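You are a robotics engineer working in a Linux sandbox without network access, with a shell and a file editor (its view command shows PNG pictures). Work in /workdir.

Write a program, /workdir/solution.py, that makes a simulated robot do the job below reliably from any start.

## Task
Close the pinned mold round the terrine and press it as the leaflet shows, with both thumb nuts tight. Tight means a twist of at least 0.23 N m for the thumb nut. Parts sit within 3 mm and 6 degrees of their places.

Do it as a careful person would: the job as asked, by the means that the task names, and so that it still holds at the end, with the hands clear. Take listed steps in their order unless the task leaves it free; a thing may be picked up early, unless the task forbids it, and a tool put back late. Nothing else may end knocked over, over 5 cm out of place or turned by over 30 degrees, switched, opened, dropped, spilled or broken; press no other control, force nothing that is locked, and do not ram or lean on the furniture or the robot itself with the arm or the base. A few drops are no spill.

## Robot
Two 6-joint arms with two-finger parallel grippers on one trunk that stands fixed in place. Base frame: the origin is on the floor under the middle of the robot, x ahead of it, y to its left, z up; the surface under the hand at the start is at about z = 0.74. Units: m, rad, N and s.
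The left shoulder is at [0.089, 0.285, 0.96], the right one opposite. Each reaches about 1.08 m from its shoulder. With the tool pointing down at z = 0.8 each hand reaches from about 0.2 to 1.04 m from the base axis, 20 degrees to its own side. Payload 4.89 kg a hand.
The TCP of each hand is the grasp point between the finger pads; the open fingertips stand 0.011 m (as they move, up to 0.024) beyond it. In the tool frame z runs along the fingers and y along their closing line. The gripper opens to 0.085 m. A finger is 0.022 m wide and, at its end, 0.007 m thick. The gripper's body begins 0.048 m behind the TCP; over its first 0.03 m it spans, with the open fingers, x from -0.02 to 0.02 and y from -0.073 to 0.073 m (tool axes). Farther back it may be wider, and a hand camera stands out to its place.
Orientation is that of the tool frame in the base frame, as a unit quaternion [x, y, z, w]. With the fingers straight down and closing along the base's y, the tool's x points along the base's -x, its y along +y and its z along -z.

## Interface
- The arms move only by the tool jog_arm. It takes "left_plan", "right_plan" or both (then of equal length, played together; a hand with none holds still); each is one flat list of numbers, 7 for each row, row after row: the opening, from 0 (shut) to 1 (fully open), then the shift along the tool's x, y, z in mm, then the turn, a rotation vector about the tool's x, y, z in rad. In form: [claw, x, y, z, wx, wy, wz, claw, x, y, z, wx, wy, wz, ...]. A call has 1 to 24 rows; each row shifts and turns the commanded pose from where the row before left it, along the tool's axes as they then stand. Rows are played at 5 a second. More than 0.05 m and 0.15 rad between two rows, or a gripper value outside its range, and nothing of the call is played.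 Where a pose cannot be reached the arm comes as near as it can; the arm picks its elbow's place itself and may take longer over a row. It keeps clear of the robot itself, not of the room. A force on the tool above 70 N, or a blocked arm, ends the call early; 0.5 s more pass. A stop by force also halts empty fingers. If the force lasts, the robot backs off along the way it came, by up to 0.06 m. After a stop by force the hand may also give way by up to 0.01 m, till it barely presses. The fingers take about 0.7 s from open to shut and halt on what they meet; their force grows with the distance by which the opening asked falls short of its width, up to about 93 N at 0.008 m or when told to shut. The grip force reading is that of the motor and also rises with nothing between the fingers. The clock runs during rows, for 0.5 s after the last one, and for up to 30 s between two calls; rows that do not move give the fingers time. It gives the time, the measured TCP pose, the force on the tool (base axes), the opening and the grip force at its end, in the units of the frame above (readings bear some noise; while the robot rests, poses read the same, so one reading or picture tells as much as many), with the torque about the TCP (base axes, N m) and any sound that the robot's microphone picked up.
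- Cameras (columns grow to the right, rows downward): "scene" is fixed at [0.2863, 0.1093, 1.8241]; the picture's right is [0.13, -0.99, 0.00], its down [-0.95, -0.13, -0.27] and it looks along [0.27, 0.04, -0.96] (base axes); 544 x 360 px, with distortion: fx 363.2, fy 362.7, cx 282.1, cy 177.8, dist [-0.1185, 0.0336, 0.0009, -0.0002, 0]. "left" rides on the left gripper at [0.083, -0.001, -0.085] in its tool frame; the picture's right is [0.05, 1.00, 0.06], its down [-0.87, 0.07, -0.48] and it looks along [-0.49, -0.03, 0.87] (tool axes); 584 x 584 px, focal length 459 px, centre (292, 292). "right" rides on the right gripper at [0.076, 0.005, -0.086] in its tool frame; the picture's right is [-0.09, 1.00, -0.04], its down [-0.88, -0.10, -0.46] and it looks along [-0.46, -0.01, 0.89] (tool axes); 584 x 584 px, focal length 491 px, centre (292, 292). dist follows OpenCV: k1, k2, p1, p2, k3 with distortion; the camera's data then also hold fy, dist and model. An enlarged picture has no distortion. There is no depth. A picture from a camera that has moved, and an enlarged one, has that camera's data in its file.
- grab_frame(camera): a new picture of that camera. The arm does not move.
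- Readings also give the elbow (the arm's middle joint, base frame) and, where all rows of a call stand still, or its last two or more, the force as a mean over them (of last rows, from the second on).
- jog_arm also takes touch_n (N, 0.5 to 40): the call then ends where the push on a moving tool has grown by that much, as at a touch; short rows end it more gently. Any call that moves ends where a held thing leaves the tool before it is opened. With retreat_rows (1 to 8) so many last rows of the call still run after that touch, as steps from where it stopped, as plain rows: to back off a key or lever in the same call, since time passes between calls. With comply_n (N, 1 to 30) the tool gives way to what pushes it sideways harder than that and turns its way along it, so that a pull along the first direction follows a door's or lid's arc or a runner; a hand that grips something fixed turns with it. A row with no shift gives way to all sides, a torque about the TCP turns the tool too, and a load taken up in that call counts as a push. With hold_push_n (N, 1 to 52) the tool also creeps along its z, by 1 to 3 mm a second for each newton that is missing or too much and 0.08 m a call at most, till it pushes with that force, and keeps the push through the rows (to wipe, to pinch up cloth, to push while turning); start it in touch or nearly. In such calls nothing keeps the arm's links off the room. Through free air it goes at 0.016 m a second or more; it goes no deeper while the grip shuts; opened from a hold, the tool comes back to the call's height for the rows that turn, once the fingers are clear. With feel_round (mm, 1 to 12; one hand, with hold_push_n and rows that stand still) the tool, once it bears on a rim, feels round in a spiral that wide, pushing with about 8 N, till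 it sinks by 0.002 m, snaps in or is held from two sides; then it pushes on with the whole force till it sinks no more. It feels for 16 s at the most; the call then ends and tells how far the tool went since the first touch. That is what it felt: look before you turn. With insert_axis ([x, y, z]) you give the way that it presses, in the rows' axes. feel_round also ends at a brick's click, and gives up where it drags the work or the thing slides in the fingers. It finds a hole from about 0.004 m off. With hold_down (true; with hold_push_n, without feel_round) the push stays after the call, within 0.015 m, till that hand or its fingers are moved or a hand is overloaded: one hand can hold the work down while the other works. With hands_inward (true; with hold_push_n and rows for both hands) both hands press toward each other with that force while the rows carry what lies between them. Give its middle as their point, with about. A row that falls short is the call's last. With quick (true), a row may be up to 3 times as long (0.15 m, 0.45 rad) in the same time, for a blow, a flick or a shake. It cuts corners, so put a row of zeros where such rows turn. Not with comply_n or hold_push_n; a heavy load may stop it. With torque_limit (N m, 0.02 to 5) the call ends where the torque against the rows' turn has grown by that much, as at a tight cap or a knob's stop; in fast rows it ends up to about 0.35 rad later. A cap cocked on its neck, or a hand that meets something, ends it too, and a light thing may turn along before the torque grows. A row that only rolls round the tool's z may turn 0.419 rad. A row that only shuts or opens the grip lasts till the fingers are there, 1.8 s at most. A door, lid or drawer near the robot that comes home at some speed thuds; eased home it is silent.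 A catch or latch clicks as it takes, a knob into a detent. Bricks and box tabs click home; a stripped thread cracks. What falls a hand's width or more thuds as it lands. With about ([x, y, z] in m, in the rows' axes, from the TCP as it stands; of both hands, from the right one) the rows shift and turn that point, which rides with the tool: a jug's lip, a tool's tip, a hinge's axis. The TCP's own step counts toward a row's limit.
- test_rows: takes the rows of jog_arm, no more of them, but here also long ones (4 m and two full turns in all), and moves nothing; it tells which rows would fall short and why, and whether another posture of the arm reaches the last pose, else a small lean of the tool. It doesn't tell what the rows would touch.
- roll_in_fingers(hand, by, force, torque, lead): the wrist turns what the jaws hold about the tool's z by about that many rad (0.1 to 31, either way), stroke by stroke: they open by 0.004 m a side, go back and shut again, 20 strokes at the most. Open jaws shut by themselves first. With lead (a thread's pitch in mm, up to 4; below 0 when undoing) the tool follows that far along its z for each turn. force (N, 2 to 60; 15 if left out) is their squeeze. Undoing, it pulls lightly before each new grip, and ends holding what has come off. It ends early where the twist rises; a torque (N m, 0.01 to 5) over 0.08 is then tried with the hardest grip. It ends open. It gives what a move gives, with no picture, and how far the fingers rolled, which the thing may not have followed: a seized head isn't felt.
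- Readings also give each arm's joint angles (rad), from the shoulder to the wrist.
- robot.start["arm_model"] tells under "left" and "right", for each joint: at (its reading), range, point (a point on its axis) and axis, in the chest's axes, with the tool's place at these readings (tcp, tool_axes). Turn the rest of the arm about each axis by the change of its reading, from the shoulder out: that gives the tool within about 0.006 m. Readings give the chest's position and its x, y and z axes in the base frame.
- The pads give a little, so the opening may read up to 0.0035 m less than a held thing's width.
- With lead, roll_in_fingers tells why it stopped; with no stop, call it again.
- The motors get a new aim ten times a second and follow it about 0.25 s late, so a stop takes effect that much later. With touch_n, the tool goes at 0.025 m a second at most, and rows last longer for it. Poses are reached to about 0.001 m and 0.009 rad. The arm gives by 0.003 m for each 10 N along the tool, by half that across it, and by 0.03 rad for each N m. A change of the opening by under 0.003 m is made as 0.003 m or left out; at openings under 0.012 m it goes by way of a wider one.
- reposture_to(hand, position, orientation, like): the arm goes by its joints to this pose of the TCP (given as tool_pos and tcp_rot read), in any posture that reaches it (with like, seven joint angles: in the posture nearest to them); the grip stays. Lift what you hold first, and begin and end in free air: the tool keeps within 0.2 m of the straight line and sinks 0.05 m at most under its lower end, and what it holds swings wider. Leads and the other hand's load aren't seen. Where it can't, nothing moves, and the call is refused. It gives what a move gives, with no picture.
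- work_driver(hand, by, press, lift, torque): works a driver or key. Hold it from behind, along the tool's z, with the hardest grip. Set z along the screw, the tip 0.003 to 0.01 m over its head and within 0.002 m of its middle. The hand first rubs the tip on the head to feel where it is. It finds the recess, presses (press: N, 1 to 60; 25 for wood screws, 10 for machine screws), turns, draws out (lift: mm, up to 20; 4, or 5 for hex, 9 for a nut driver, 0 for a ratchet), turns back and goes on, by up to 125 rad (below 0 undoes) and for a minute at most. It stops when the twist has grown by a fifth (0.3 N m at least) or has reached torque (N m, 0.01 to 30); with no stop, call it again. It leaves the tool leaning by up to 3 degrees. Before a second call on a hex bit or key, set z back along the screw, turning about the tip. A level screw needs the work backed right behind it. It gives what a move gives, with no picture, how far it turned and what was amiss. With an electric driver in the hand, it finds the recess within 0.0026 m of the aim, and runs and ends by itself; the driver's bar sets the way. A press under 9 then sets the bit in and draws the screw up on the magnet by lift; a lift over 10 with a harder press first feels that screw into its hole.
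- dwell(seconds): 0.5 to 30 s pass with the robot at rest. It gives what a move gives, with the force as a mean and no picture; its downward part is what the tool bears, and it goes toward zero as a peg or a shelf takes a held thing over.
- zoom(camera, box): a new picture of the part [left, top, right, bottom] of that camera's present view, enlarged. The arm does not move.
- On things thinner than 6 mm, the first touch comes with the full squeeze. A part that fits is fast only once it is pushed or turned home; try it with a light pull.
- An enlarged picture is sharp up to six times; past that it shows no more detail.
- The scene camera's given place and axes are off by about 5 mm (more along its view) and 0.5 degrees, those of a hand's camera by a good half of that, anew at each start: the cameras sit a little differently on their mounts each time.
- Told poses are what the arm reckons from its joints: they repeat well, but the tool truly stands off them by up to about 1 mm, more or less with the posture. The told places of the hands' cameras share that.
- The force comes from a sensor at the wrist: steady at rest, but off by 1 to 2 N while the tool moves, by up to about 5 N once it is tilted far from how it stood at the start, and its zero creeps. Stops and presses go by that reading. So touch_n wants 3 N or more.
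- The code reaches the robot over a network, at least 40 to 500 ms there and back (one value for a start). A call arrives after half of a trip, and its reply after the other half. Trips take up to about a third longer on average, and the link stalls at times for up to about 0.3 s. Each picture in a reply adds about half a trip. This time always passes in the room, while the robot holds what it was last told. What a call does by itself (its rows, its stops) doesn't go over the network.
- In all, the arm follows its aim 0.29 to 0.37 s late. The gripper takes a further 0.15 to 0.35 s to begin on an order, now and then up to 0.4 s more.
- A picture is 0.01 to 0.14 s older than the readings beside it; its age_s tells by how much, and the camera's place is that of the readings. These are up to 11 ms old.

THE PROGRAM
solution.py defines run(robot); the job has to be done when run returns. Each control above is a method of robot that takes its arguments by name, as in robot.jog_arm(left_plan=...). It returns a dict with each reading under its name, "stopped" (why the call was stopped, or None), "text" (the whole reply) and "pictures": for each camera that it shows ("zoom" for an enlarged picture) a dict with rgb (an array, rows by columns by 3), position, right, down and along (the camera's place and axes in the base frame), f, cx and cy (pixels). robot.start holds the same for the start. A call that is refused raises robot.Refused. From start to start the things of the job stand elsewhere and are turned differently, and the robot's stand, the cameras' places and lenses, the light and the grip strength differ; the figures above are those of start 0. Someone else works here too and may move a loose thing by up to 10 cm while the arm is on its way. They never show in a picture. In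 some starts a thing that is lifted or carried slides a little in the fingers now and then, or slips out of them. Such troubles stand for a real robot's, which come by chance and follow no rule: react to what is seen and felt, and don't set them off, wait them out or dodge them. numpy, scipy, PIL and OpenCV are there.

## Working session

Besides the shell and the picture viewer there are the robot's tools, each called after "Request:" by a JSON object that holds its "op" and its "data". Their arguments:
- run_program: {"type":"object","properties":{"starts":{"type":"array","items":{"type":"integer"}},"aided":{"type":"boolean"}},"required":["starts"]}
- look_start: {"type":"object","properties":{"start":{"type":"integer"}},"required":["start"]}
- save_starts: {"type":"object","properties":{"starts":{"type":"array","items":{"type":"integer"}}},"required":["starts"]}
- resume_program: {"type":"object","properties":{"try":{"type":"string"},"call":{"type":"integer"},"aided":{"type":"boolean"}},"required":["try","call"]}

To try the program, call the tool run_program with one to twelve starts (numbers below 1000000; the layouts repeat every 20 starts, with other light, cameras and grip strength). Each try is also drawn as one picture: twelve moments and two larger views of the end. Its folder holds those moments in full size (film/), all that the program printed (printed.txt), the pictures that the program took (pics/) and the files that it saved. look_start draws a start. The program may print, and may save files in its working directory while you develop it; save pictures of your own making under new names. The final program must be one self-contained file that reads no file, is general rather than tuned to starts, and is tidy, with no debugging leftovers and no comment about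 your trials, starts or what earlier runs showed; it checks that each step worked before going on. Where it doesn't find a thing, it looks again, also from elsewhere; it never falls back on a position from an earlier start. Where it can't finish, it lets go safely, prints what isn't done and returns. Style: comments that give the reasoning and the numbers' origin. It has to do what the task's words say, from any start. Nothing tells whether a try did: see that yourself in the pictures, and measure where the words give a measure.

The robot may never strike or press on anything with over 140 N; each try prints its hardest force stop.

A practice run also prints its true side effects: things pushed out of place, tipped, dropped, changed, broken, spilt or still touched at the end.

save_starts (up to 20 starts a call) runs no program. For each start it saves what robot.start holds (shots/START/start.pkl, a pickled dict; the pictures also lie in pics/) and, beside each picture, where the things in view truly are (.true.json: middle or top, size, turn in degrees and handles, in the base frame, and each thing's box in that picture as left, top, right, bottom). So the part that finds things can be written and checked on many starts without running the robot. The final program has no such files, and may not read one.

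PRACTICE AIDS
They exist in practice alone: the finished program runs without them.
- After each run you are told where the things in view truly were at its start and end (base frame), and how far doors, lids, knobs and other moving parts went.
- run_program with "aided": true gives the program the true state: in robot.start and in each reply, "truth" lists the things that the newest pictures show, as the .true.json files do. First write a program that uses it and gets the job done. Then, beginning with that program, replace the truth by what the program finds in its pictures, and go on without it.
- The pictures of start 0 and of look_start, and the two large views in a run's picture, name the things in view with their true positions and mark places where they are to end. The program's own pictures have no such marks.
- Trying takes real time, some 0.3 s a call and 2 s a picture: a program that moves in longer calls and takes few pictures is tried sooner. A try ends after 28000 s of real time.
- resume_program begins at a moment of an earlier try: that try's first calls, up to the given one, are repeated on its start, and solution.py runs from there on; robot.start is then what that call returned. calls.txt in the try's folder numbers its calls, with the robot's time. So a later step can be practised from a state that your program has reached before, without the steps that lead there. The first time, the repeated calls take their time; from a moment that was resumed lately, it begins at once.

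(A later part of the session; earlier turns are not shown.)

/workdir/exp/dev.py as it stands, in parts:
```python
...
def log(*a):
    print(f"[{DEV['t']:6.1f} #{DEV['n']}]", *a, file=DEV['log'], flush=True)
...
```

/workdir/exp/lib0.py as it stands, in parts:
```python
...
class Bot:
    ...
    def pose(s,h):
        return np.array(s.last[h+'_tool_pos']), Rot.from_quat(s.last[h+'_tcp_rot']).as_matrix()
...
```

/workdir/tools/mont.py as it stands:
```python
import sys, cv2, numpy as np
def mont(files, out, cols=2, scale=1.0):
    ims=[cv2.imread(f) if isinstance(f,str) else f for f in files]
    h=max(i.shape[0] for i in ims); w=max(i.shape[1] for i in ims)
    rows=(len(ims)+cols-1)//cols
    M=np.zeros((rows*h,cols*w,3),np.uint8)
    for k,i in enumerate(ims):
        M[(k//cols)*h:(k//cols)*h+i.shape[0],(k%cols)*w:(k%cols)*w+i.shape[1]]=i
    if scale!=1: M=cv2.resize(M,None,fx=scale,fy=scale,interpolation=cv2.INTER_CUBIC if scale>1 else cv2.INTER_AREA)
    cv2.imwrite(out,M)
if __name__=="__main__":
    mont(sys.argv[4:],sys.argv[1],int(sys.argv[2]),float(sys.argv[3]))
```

View /workdir/runs/010_start0/film.png

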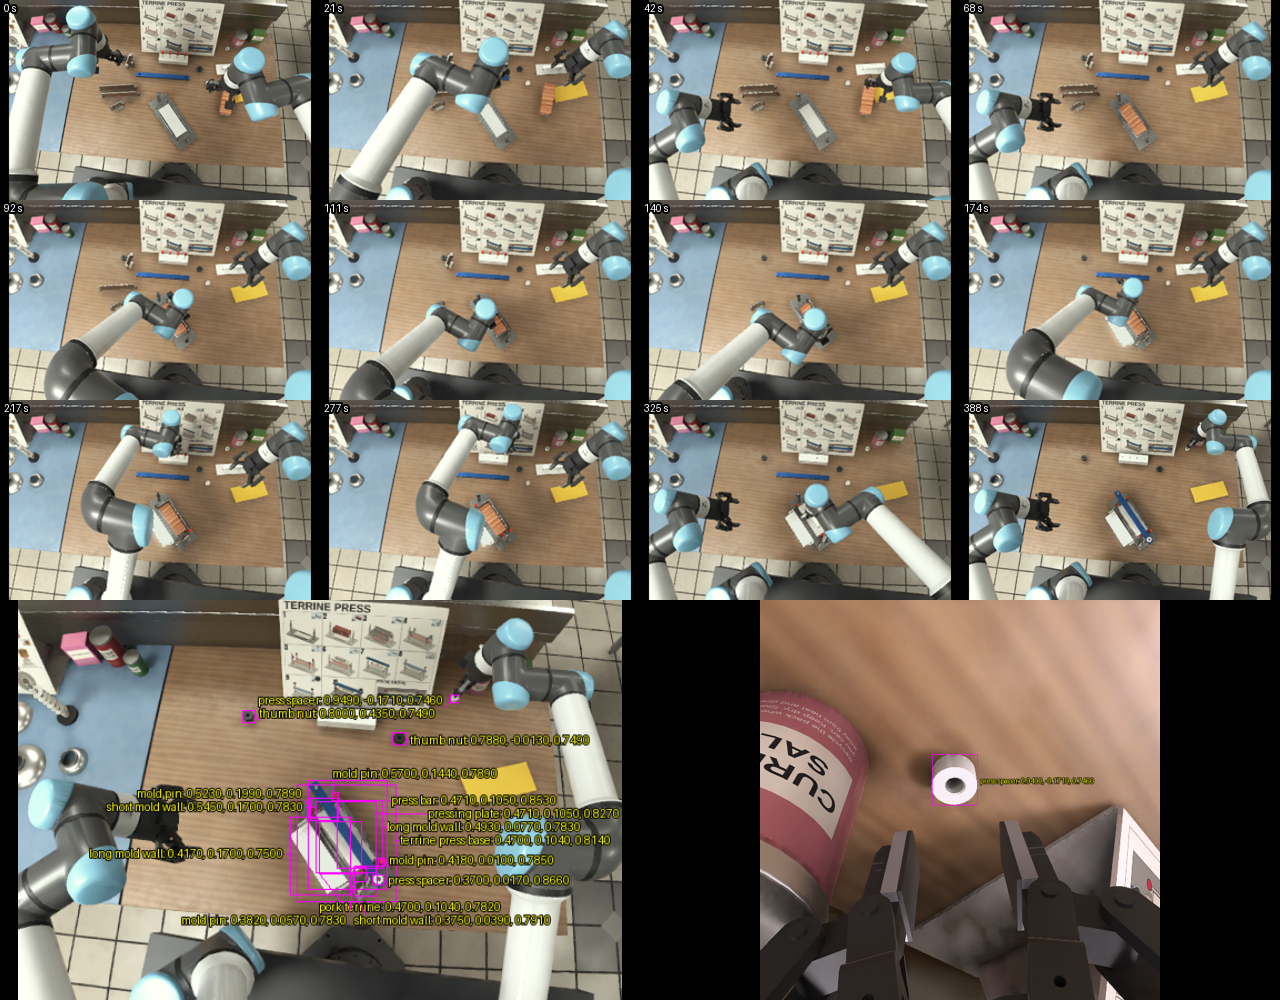

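```bash
cd /workdir && cat > tools/lg.sh <<'EOF'
#!/bin/bash
# lg.sh run from to [grep-v pattern]
awk -v a=$2 -v b=$3 '{n=$0; sub(/^[^#]*#/,"",n); sub(/\].*/,"",n); if (n+0>=a && n+0<=b) print}' /workdir/runs/$1/log.txt | sed -e 's/; the commanded pose.*//' -e 's/stopped in //' -e 's/the force on the tool changed by as much as was asked/touch/' -e 's/  */ /g' -e 's/\[ /[/g' -e 's/\. / /g' -e 's/\.\]/]/g' -e 's/^\[[0-9.]* /[/' | grep -Ev "${4:-XXXX}"
EOF
chmod +x tools/lg.sh; tools/lg.sh 010_start0 96 135 ' go '; echo; tools/lg.sh 010_start9 80 300 ' go |refine|STOP.*touch'
```

```text
[#99] measure short wall dbase [-0.05 -0.31 -0.57] [-0 0 1] dheld [-0.49 0.22 0.1 ] [6 1 -1] OFF [1.26 -2.34 153.59] [-12 5 -4] ba164:0.81 sh253:0.72 ba346:0.75 sh240:0.67
[#102] measure short wall dbase [-0.06 0.33 0.39] [-0 -0 -3] dheld [-0.17 0.01 0.2 ] [-2 -2 -1] OFF [-0.42 0.54 69.53] [2 6 1] ba135:0.72 sh254:0.72 ba428:0.68 sh302:0.64
[#103] STOP jog_arm row 5 (left hand): touch
[#103] feel l [368 62 891] err [0.28 -0.44 62.39] [-10 -8 -0] F [-0.5 0.6 0.9] w 16.8 True
[#105] measure short wall dbase [-0.11 -0.52 -0.56] [0 -0 5] dheld [0.25 -0.01 -0.41] [-0 -3 1] OFF [-0.11 1.18 66.03] [12 -3 -7] ba95:0.77 sh252:0.71 ba428:0.66 sh318:0.55
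[#106] open_to 23.8 -> 23.6 F [-0.3 -0.4 1.4]
[#107] CHOOSE short wall [499 403 740] left lean 10 at [3.2 -34.57 74.07] goal [-101.1 0 10.48] cpu 0.1
[#109] refine short wall [0.25 -0.04 0.89] [-0 -1 10] z 1.1 sh207:0.66 cpu 0.0
[#111] refine short wall [-0.03 0.06 0.42] [0 -0 -0] z 1.5 sh207:0.65 sh260:0.72 cpu 0.1
[#112] feel l [477 430 816] err [-0.04 0.23 0.22] [5 -0 7] F [-1 -0.1 0.8] w 26.8 
[#113] open_to 0 -> 16.8 F [-1.1 -0.2 0.8]
[#118] measure short wall dbase [0.24 0.98 0.93] [-0 -0 1] dheld [-0.59 0.22 0.4 ] [1 8 1] OFF [1.26 2.88 158.04] [4 -7 -4] ba284:0.77 sh187:0.69 ba351:0.73 sh240:0.74
[#121] measure short wall dbase [0.19 -0.41 -0.13] [-0 1 -4] dheld [0.22 0.06 0.05] [4 -7 -2] OFF [-0.11 -1.03 69.74] [-1 6 4] ba264:0.77 sh178:0.70 ba367:0.69 sh261:0.78
[#124] measure short wall dbase [-0.24 -0.31 0.13] [-0 0 -3] dheld [-0.03 0 -0.11] [-2 0 0] OFF [-1.02 -0.51 70.03] [-3 6 6] ba266:0.79 sh181:0.70 ba377:0.69 sh259:0.77
[#127] measure short wall dbase [0.24 -1.41 0.82] [0 -0 -11] dheld [0.03 -0.05 0.25] [2 5 -1] OFF [0.51 -0.5 69.37] [5 -5 11] ba265:0.76 sh176:0.68 ba369:0.64 sh269:0.78
[#128] feel l [570 147 829] err [0.3 -0.33 -1.05] [-4 -5 0] F [0.1 1.6 -0.5] w 16.8 
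[#129] STOP jog_arm row 5 (left hand): touch
[#129] feel l [570 147 826] err [-0.09 -0.33 2.45] [8 -1 1] F [0.6 0.9 0.6] w 16.8 True
[#131] measure short wall dbase [0.55 1.45 -0.07] [-1 0 12] dheld [0.19 0.46 -0.36] [-6 22 2] OFF [2.04 0.01 -0.38] [0 -27 -14] ba229:0.79 sh57:0.64 ba325:0.61 sh83:0.57
[#132] open_to 23.8 -> 23.6 F [0.4 0.4 0.2]
[#133] CHOOSE pin [825 207 746] left lean 0 at [-0 -0 96.67] goal [101.1 35.62 6.29] cpu 0.1
[#135] refine pin [1.75 0.23 -0.12] [-3 -2 0] z 6.1 pi33:0.74 cpu 0.0

[#81] measure long wall dbase [-0.27 -0.08 0.12] [-0 0 0] dheld [0.18 -0.17 -0.54] [-2 -0 1] OFF [-0.33 -0.06 -0.22] [2 -1 1] ba153:0.86 lo65:0.83 ba434:0.72 lo222:0.79
[#82] open_to 10.6 -> 10.8 F [0.1 0.2 0 ]
[#83] CHOOSE short wall [738 290 730] left lean 10 at [2.79 32.76 71.57] goal [95.81 0 9.93] cpu 0.1
[#88] feel l [710 307 798] err [0.02 0 0.08] [-8 1 6] F [0.5 -0.2 0.2] w 26.5 
[#89] open_to 0 -> 16.1 F [0.7 -0.2 0.6]
[#93] measure short wall dbase [1.27 -0.01 -0.6 ] [-0 1 3] dheld [-0.31 0.42 0.5 ] [-2 -2 -1] OFF [-1.32 -0.83 148.55] [-2 6 -6] ba275:0.77 sh173:0.66 ba376:0.73 sh200:0.72
[#96] measure short wall dbase [0.12 -0.4 -0.94] [-1 0 -0] dheld [0 0.16 -0.03] [3 3 3] OFF [-0.28 -0.46 67.87] [6 -3 -1] ba276:0.78 sh167:0.68 ba413:0.71 sh189:0.75
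[#97] feel l [355 -67 812] err [0.06 0.01 0.43] [3 1 1] F [-0.4 0.1 -0.6] w 16.1 
[#98] feel l [355 -67 808] err [0.06 -0.1 2.73] [3 1 1] F [-0.3 -0.2 0.9] w 16.1 True
[#100] measure short wall dbase [0.07 0.67 -0.21] [-0 -0 -1] dheld [0.1 0.31 -0.06] [7 12 5] OFF [0.48 -0.33 -0.35] [6 -12 -3] ba269:0.77 sh64:0.76 ba318:0.70 sh57:0.65
[#101] open_to 22.9 -> 22.8 F [-0.2 -0.4 -0.1]
[#102] CHOOSE short wall [361 312 730] left lean -10 at [2.79 32.76 71.57] goal [-95.81 0 9.93] cpu 0.1
[#107] feel l [392 320 799] err [-0.53 0.23 0.02] [-2 -6 5] F [0.4 0.3 1 ] w 25.5 
[#108] open_to 0 -> 16.1 F [-0.2 0.5 0.8]
[#112] measure short wall dbase [-2.76 -0.85 0.4 ] [-0 0 -0] dheld [-1.69 -0.36 1.39] [3 -59 20] OFF [2.46 -1.32 149.93] [3 -59 -18] ba194:0.86 sh235:0.73 ba382:0.71 sh236:0.69
[#115] measure short wall dbase [0.28 -0.13 -0.55] [-0 -0 -1] dheld [0.13 0.08 -0.19] [2 -4 -0] OFF [0.68 0.05 67.45] [-4 -8 -1] ba133:0.85 sh229:0.68 ba449:0.69 sh300:0.64
[#116] feel l [521 62 811] err [-0.09 0.28 -0.92] [-1 1 -0] F [-1.3 -1 0.2] w 16.1 
[#117] feel l [521 62 810] err [-0.09 -0.04 3.58] [-2 -1 -0] F [-0.3 -0.4 0.4] w 16.1 True
[#119] measure short wall dbase [0.29 0.3 -0.34] [-0 -0 0] dheld [0.1 -0.12 0.53] [6 -11 -5] OFF [0.8 -0.12 0.52] [-9 -12 3] ba145:0.91 sh168:0.63 ba439:0.70 sh191:0.70
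[#120] open_to 22.9 -> 22.8 F [-0.4 0.2 0.5]
[#121] CHOOSE pin [734 63 736] left lean 0 at [-0 -0 92.89] goal [95.81 33.76 5.96] cpu 0.1
[#126] feel l [732 61 826] err [-0.48 -0.46 -0.28] [-5 1 -1] F [0.5 -0.2 0.7] w 23.7 
[#127] open_to 0 -> 14.0 F [0.2 -0.2 0.9]
[#131] measure pin dbase [1.83 1.43 1.63] [0 0 0] dheld [-0.27 -0.42 -0.24] [-16 51 0] OFF [-7.16 -0.51 156.19] [-11 55 -3] ba333:0.77 pi62:0.60 ba324:0.75 pi52:0.74
[#134] measure pin dbase [0.26 -0.29 0.28] [0 0 1] dheld [0.43 -0.13 -0.72] [1 -15 0] OFF [2.05 -0.05 71.02] [4 -18 -4] ba278:0.79 pi61:0.68 ba366:0.73 pi70:0.83
[#137] measure pin dbase [-0.21 0.05 0.18] [0 0 0] dheld [0.02 0.04 -0.05] [2 0 0] OFF [-0.05 -0.65 71.15] [-2 -2 4] ba273:0.78 pi60:0.62 ba364:0.75 pi70:0.84
[#138] feel l [359 -68 829] err [-0.25 -0.26 0.74] [4 0 -3] F [0.4 2.3 0.7] w 14.0 
[#139] feel l [359 -68 826] err [-0.25 0.12 3.74] [-0 1 -3] F [0.2 0.9 1.3] w 14.0 True
[#141] measure pin dbase [0.18 -0.12 -1.28] [-0 0 0] dheld [0 0 -0] [0 -0 0] OFF [-0.71 -0.53 1.92] [-3 1 -5] ba310:0.81 ba310:0.73
[#142] open_to 20.9 -> 21.2 F [0.3 0.4 0.9]
[#143] CHOOSE pin [728 23 736] left lean 0 at [-0 -0 92.89] goal [-95.81 -33.76 5.96] cpu 0.1
[#148] feel l [729 23 828] err [0.27 0.35 0.44] [-2 4 -1] F [0.6 0.2 0.6] w 23.7 
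[#149] open_to 0 -> 14.0 F [0.7 0.3 0.8]
[#153] measure pin dbase [-1.28 0.06 0.51] [0 1 2] dheld [1.09 0.51 0.87] [6 -11 -0] OFF [0.3 -1.33 153.43] [2 -13 -6] ba351:0.79 pi56:0.55 ba271:0.67 pi60:0.70
[#156] measure pin dbase [-0.19 0.3 -0.24] [-0 -0 1] dheld [-0.42 0.09 0.32] [2 30 0] OFF [-2.71 -0.86 71.08] [-19 30 1] ba272:0.76 pi57:0.66 ba287:0.65 pi73:0.70
[#159] measure pin dbase [0.3 0.11 -0.09] [-0 -0 1] dheld [-0.01 -0.09 1.42] [-2 4 0] OFF [-0.27 0.32 69.3 ] [5 3 0] ba275:0.77 pi58:0.77 ba290:0.65 pi78:0.73
[#160] feel l [517 61 832] err [-0.09 0.57 0.24] [1 3 1] F [0 -0.3 0.6] w 13.6 
[#161] feel l [517 60 829] err [0.01 -0.14 3.04] [1 3 1] F [0.2 -0.2 1 ] w 13.6 True
[#163] measure pin dbase [0.27 0.02 0.04] [-0 -1 -2] dheld [0 0 -0] [-0 -0 0] OFF [-0.28 -0.31 0.03] [-2 1 2] ba224:0.68 ba459:0.68
[#164] open_to 20.9 -> 21.2 F [0.8 0.1 0.7]
[#165] CHOOSE pin [721 -16 736] right lean 0 at [0 0 92.89] goal [95.81 -33.76 5.96] cpu 0.1
[#171] feel r [722 -17 826] err [-0.33 -0.24 -0.35] [-1 -3 -3] F [-0.5 0.8 -0.4] w 23.9 
[#172] open_to 0 -> 14.0 F [-0.5 0.8 0.2]
[#176] measure pin dbase [-0.47 -1.26 1.33] [0 -0 -4] dheld [0.49 0.38 -0.13] [2 -24 -0] OFF [1.18 0.2 157.45] [-13 29 8] ba310:0.85 pi58:0.89 ba322:0.72 pi54:0.74
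[#179] measure pin dbase [0.09 0.3 -0.93] [0 -0 0] dheld [0.25 0.05 -0.42] [1 -1 -0] OFF [-0.06 -0.12 71.71] [0 3 -1] ba273:0.81 pi57:0.80 ba368:0.72 pi67:0.80
[#180] feel r [336 -2 830] err [-0.45 -0.25 1.21] [-5 -1 -1] F [0.3 0.9 -0.6] w 14.0 
[#181] feel r [336 -2 827] err [-0.45 -0.16 4.41] [-5 -1 -1] F [0.6 0.7 0 ] w 14.0 True
[#183] measure pin dbase [0.15 -0 -0.84] [1 -1 -1] dheld [0 -0 -0] [-0 -0 -0] OFF [0.57 -0.01 2.4 ] [2 -4 -0] ba330:0.82 ba293:0.69
[#184] open_to 20.9 -> 20.7 F [0.3 0.7 -0.8]
[#185] CHOOSE pin [713 -56 736] right lean 0 at [0 0 92.89] goal [-95.81 33.76 5.96] cpu 0.1
[#190] feel r [715 -56 827] err [0.05 0.35 -0.18] [-4 -8 -1] F [0.3 0.3 -0.6] w 23.9 
[#191] open_to 0 -> 14.0 F [-0.3 0.3 -0.6]
[#195] measure pin dbase [-1.35 0.42 0.92] [0 0 0] dheld [0.45 -0.09 -0.44] [-9 19 -0] OFF [2.84 -1.32 157.62] [-5 -24 -2] ba414:0.73 pi59:0.67 ba325:0.77 pi58:0.58
[#198] measure pin dbase [-0.06 -0.22 0.59] [-0 -0 -3] dheld [0.44 -0.18 -0.44] [-5 -22 0] OFF [-1.28 -0.65 70.97] [-15 13 9] ba322:0.70 pi60:0.78 ba342:0.75 pi76:0.69
[#201] measure pin dbase [0.13 0.42 0.08] [-0 -0 -0] dheld [0.1 0.02 -0.1 ] [2 -16 0] OFF [-1.44 -0.92 70.26] [-4 17 -1] ba315:0.72 pi60:0.75 ba339:0.74 pi76:0.62
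[#204] measure pin dbase [-0.15 -0.02 -0.02] [-0 -0 -0] dheld [0.15 -0.02 -0.07] [0 -13 0] OFF [-0.69 0.08 70.35] [-6 11 -1] ba306:0.71 pi60:0.79 ba336:0.74 pi78:0.63
[#205] feel r [540 -2 830] err [-1.29 -0.56 0.97] [-2 -5 1] F [0.6 0.6 -0.1] w 14.0 
[#206] feel r [541 -2 827] err [-0.09 -0.46 4.37] [-2 5 1] F [0.7 0.7 1.4] w 14.0 True
[#208] measure pin dbase [0.41 -0.16 -0.13] [0 -0 -1] dheld [-0.03 0.1 0.86] [0 -6 0] OFF [-0.18 -0.17 0.82] [-5 3 1] ba248:0.68 ba438:0.74 pi14:0.61
[#209] open_to 20.9 -> 21.2 F [0.7 0.9 0.1]
[#210] CHOOSE plate [704 -283 730] right lean 0 at [0 -0 42.23] goal [0 0 63.54] cpu 0.0
[#215] feel r [705 -282 769] err [0 0.48 0.15] [3 -4 4] F [-0.2 0.5 -0.2] w 30.4 
[#216] open_to 0 -> 16.1 F [-0.9 0.4 0.1]
[#217] STOP jog_arm row 5 (right hand): the held thing left the tool
[#217] Traceback (most recent call last):
```

```bash
cd /workdir/runs/010_start0 && python3 ../../tools/mont.py ../../v/a.png 1 1 o105_mshortwall.jpg o127_mshortwall.jpg && ls pics | head -5 && cat pics/$(ls pics | grep json | tail -1)
```

```text
000_left.json
000_left.png
000_right.json
000_right.png
000_scene.json
{"position": [0.888, -0.2497, 1.0109], "right": [-0.7805, 0.6227, 0.0558], "down": [0.5216, 0.5993, 0.6072], "along": [0.3447, 0.5031, -0.7926], "f": 490.7, "cx": 292.0, "cy": 292.0, "age_s": 0.022}
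```

View /workdir/v/a.png

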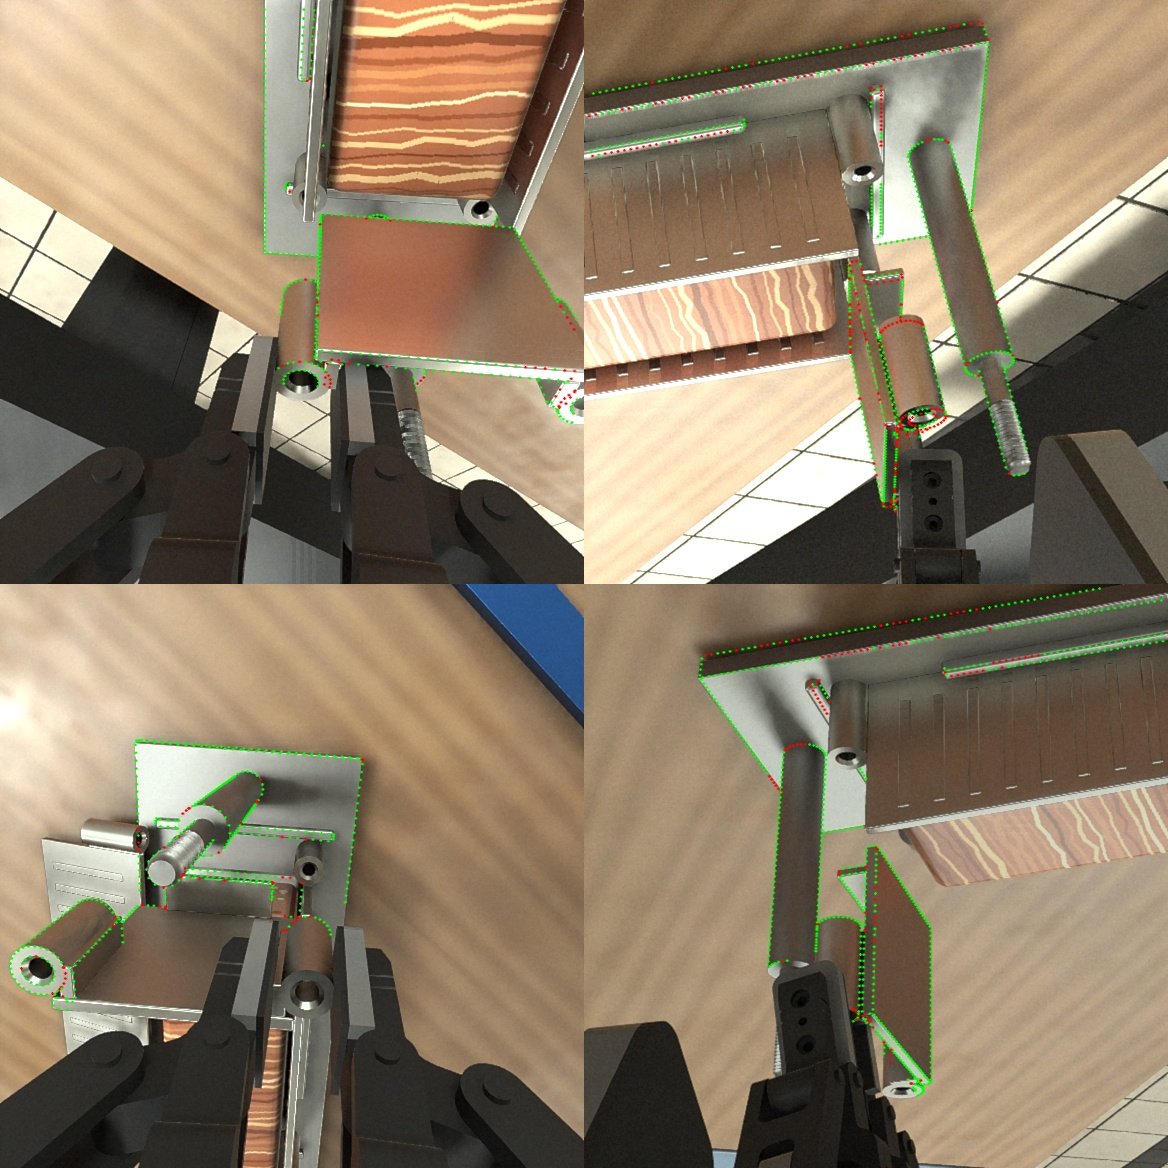

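```bash
cd /workdir/runs/010_start0 && python3 ../../tools/mont.py ../../v/a.png 1 1 o036_mterrine.jpg ../010_start9/o208_mpin.jpg; cd /workdir; tools/lg.sh 010_start0 150 290 ' go |refine|STOP.*touch|CHOOSE|open_to' | grep -A1 'True' | grep -v '^--' | cut -c1-200 | sed -e 's/dbase.*OFF/OFF/'; python3 - <<'EOF'
import pickle,numpy as np,collections
R=collections.defaultdict(list)
for st in range(20,40):
    log=pickle.load(open(f'/workdir/data/{st}.pkl','rb')); T=log['truth']+log['start']['truth']
    b=[t for t in T if 'base' in t['name']][0]; s=b['size'][0]/.29
    for t in T: R[t['name']].append([*np.array(t['size'])*1000/s,*(np.array(t['foot_top_z'])-b['foot_top_z'][0])*1000/s])
for k,v in R.items(): print(k,len(v),np.mean(v,0).round(2))
EOF
```

```text
[#170] feel l [523 197 841] err [0.36 0.27 2.24] [2 -2 2] F [0.1 0.2 1.1] w 14.4 True
[#172] measure pin OFF [-0.66 -0.29 -0.75] [1 2 2] ba249:0.53 ba437:0.68
[#194] feel l [372 62 863] err [1.18 -1.26 15.29] [-3 -1 -1] F [-0.5 0 1.4] w 14.4 True
[#196] measure pin OFF [2.6 0.35 17.17] [2 -23 -8] ba242:0.39 pi12:0.54 ba366:0.66 pi27:0.69
[#217] feel l [570 144 842] err [0.1 0.22 2.85] [-1 1 -1] F [-0.3 0.3 1.6] w 14.4 True
[#219] measure pin OFF [0.12 0.56 -1.99] [-2 -0 9] ba285:0.80 ba274:0.64
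[#240] feel r [471 105 849] err [-0.14 0.37 5.8 ] [2 2 2] F [0.1 -0.5 1.8] w 16.8 True
[#242] measure plate OFF [0.4 -0.52 1.76] [3 -2 3] ba118:0.55 pl199:0.84 ba456:0.30 pl237:0.69
[#260] feel l [470 104 873] err [0.45 -0.28 4.1 ] [-1 -2 -1] F [-0.4 0 -2.3] w 25.2 True
[#262] measure bar OFF [-0.53 0.42 0.82] [4 -0 2] ba107:0.91 ba85:0.95 ba444:0.71 ba246:0.87
[#280] feel r [370 17 886] err [0.15 -0.3 3.12] [-7 1 3] F [-0.1 0.5 0.1] w 22.0 True
[#282] measure spacer OFF [-0.46 -0.01 0.33] [13 17 0] ba285:0.73 sp48:0.81 ba309:0.38 sp52:0.57
terrine press base 40 [290.   110.02 142.04   0.   142.1 ]
pork terrine 40 [165.03  58.09  48.01   2.47  53.63]
long mold wall 80 [206.93  13.99  61.81   0.    62.01]
short mold wall 80 [ 1.847e+01  8.202e+01  6.181e+01 -5.000e-02  6.201e+01]
mold pin 160 [13.99 13.99 85.99  5.93 92.27]
pressing plate 40 [167.96  61.81  37.98   0.75  40.47]
press bar 40 [ 2.900e+02  2.398e+01  1.201e+01 -5.000e-02  1.197e+01]
press spacer 80 [22.05 22.05 12.01 -0.05 11.97]
thumb nut 80 [32.07 32.07 16.98  0.05 16.98]
```

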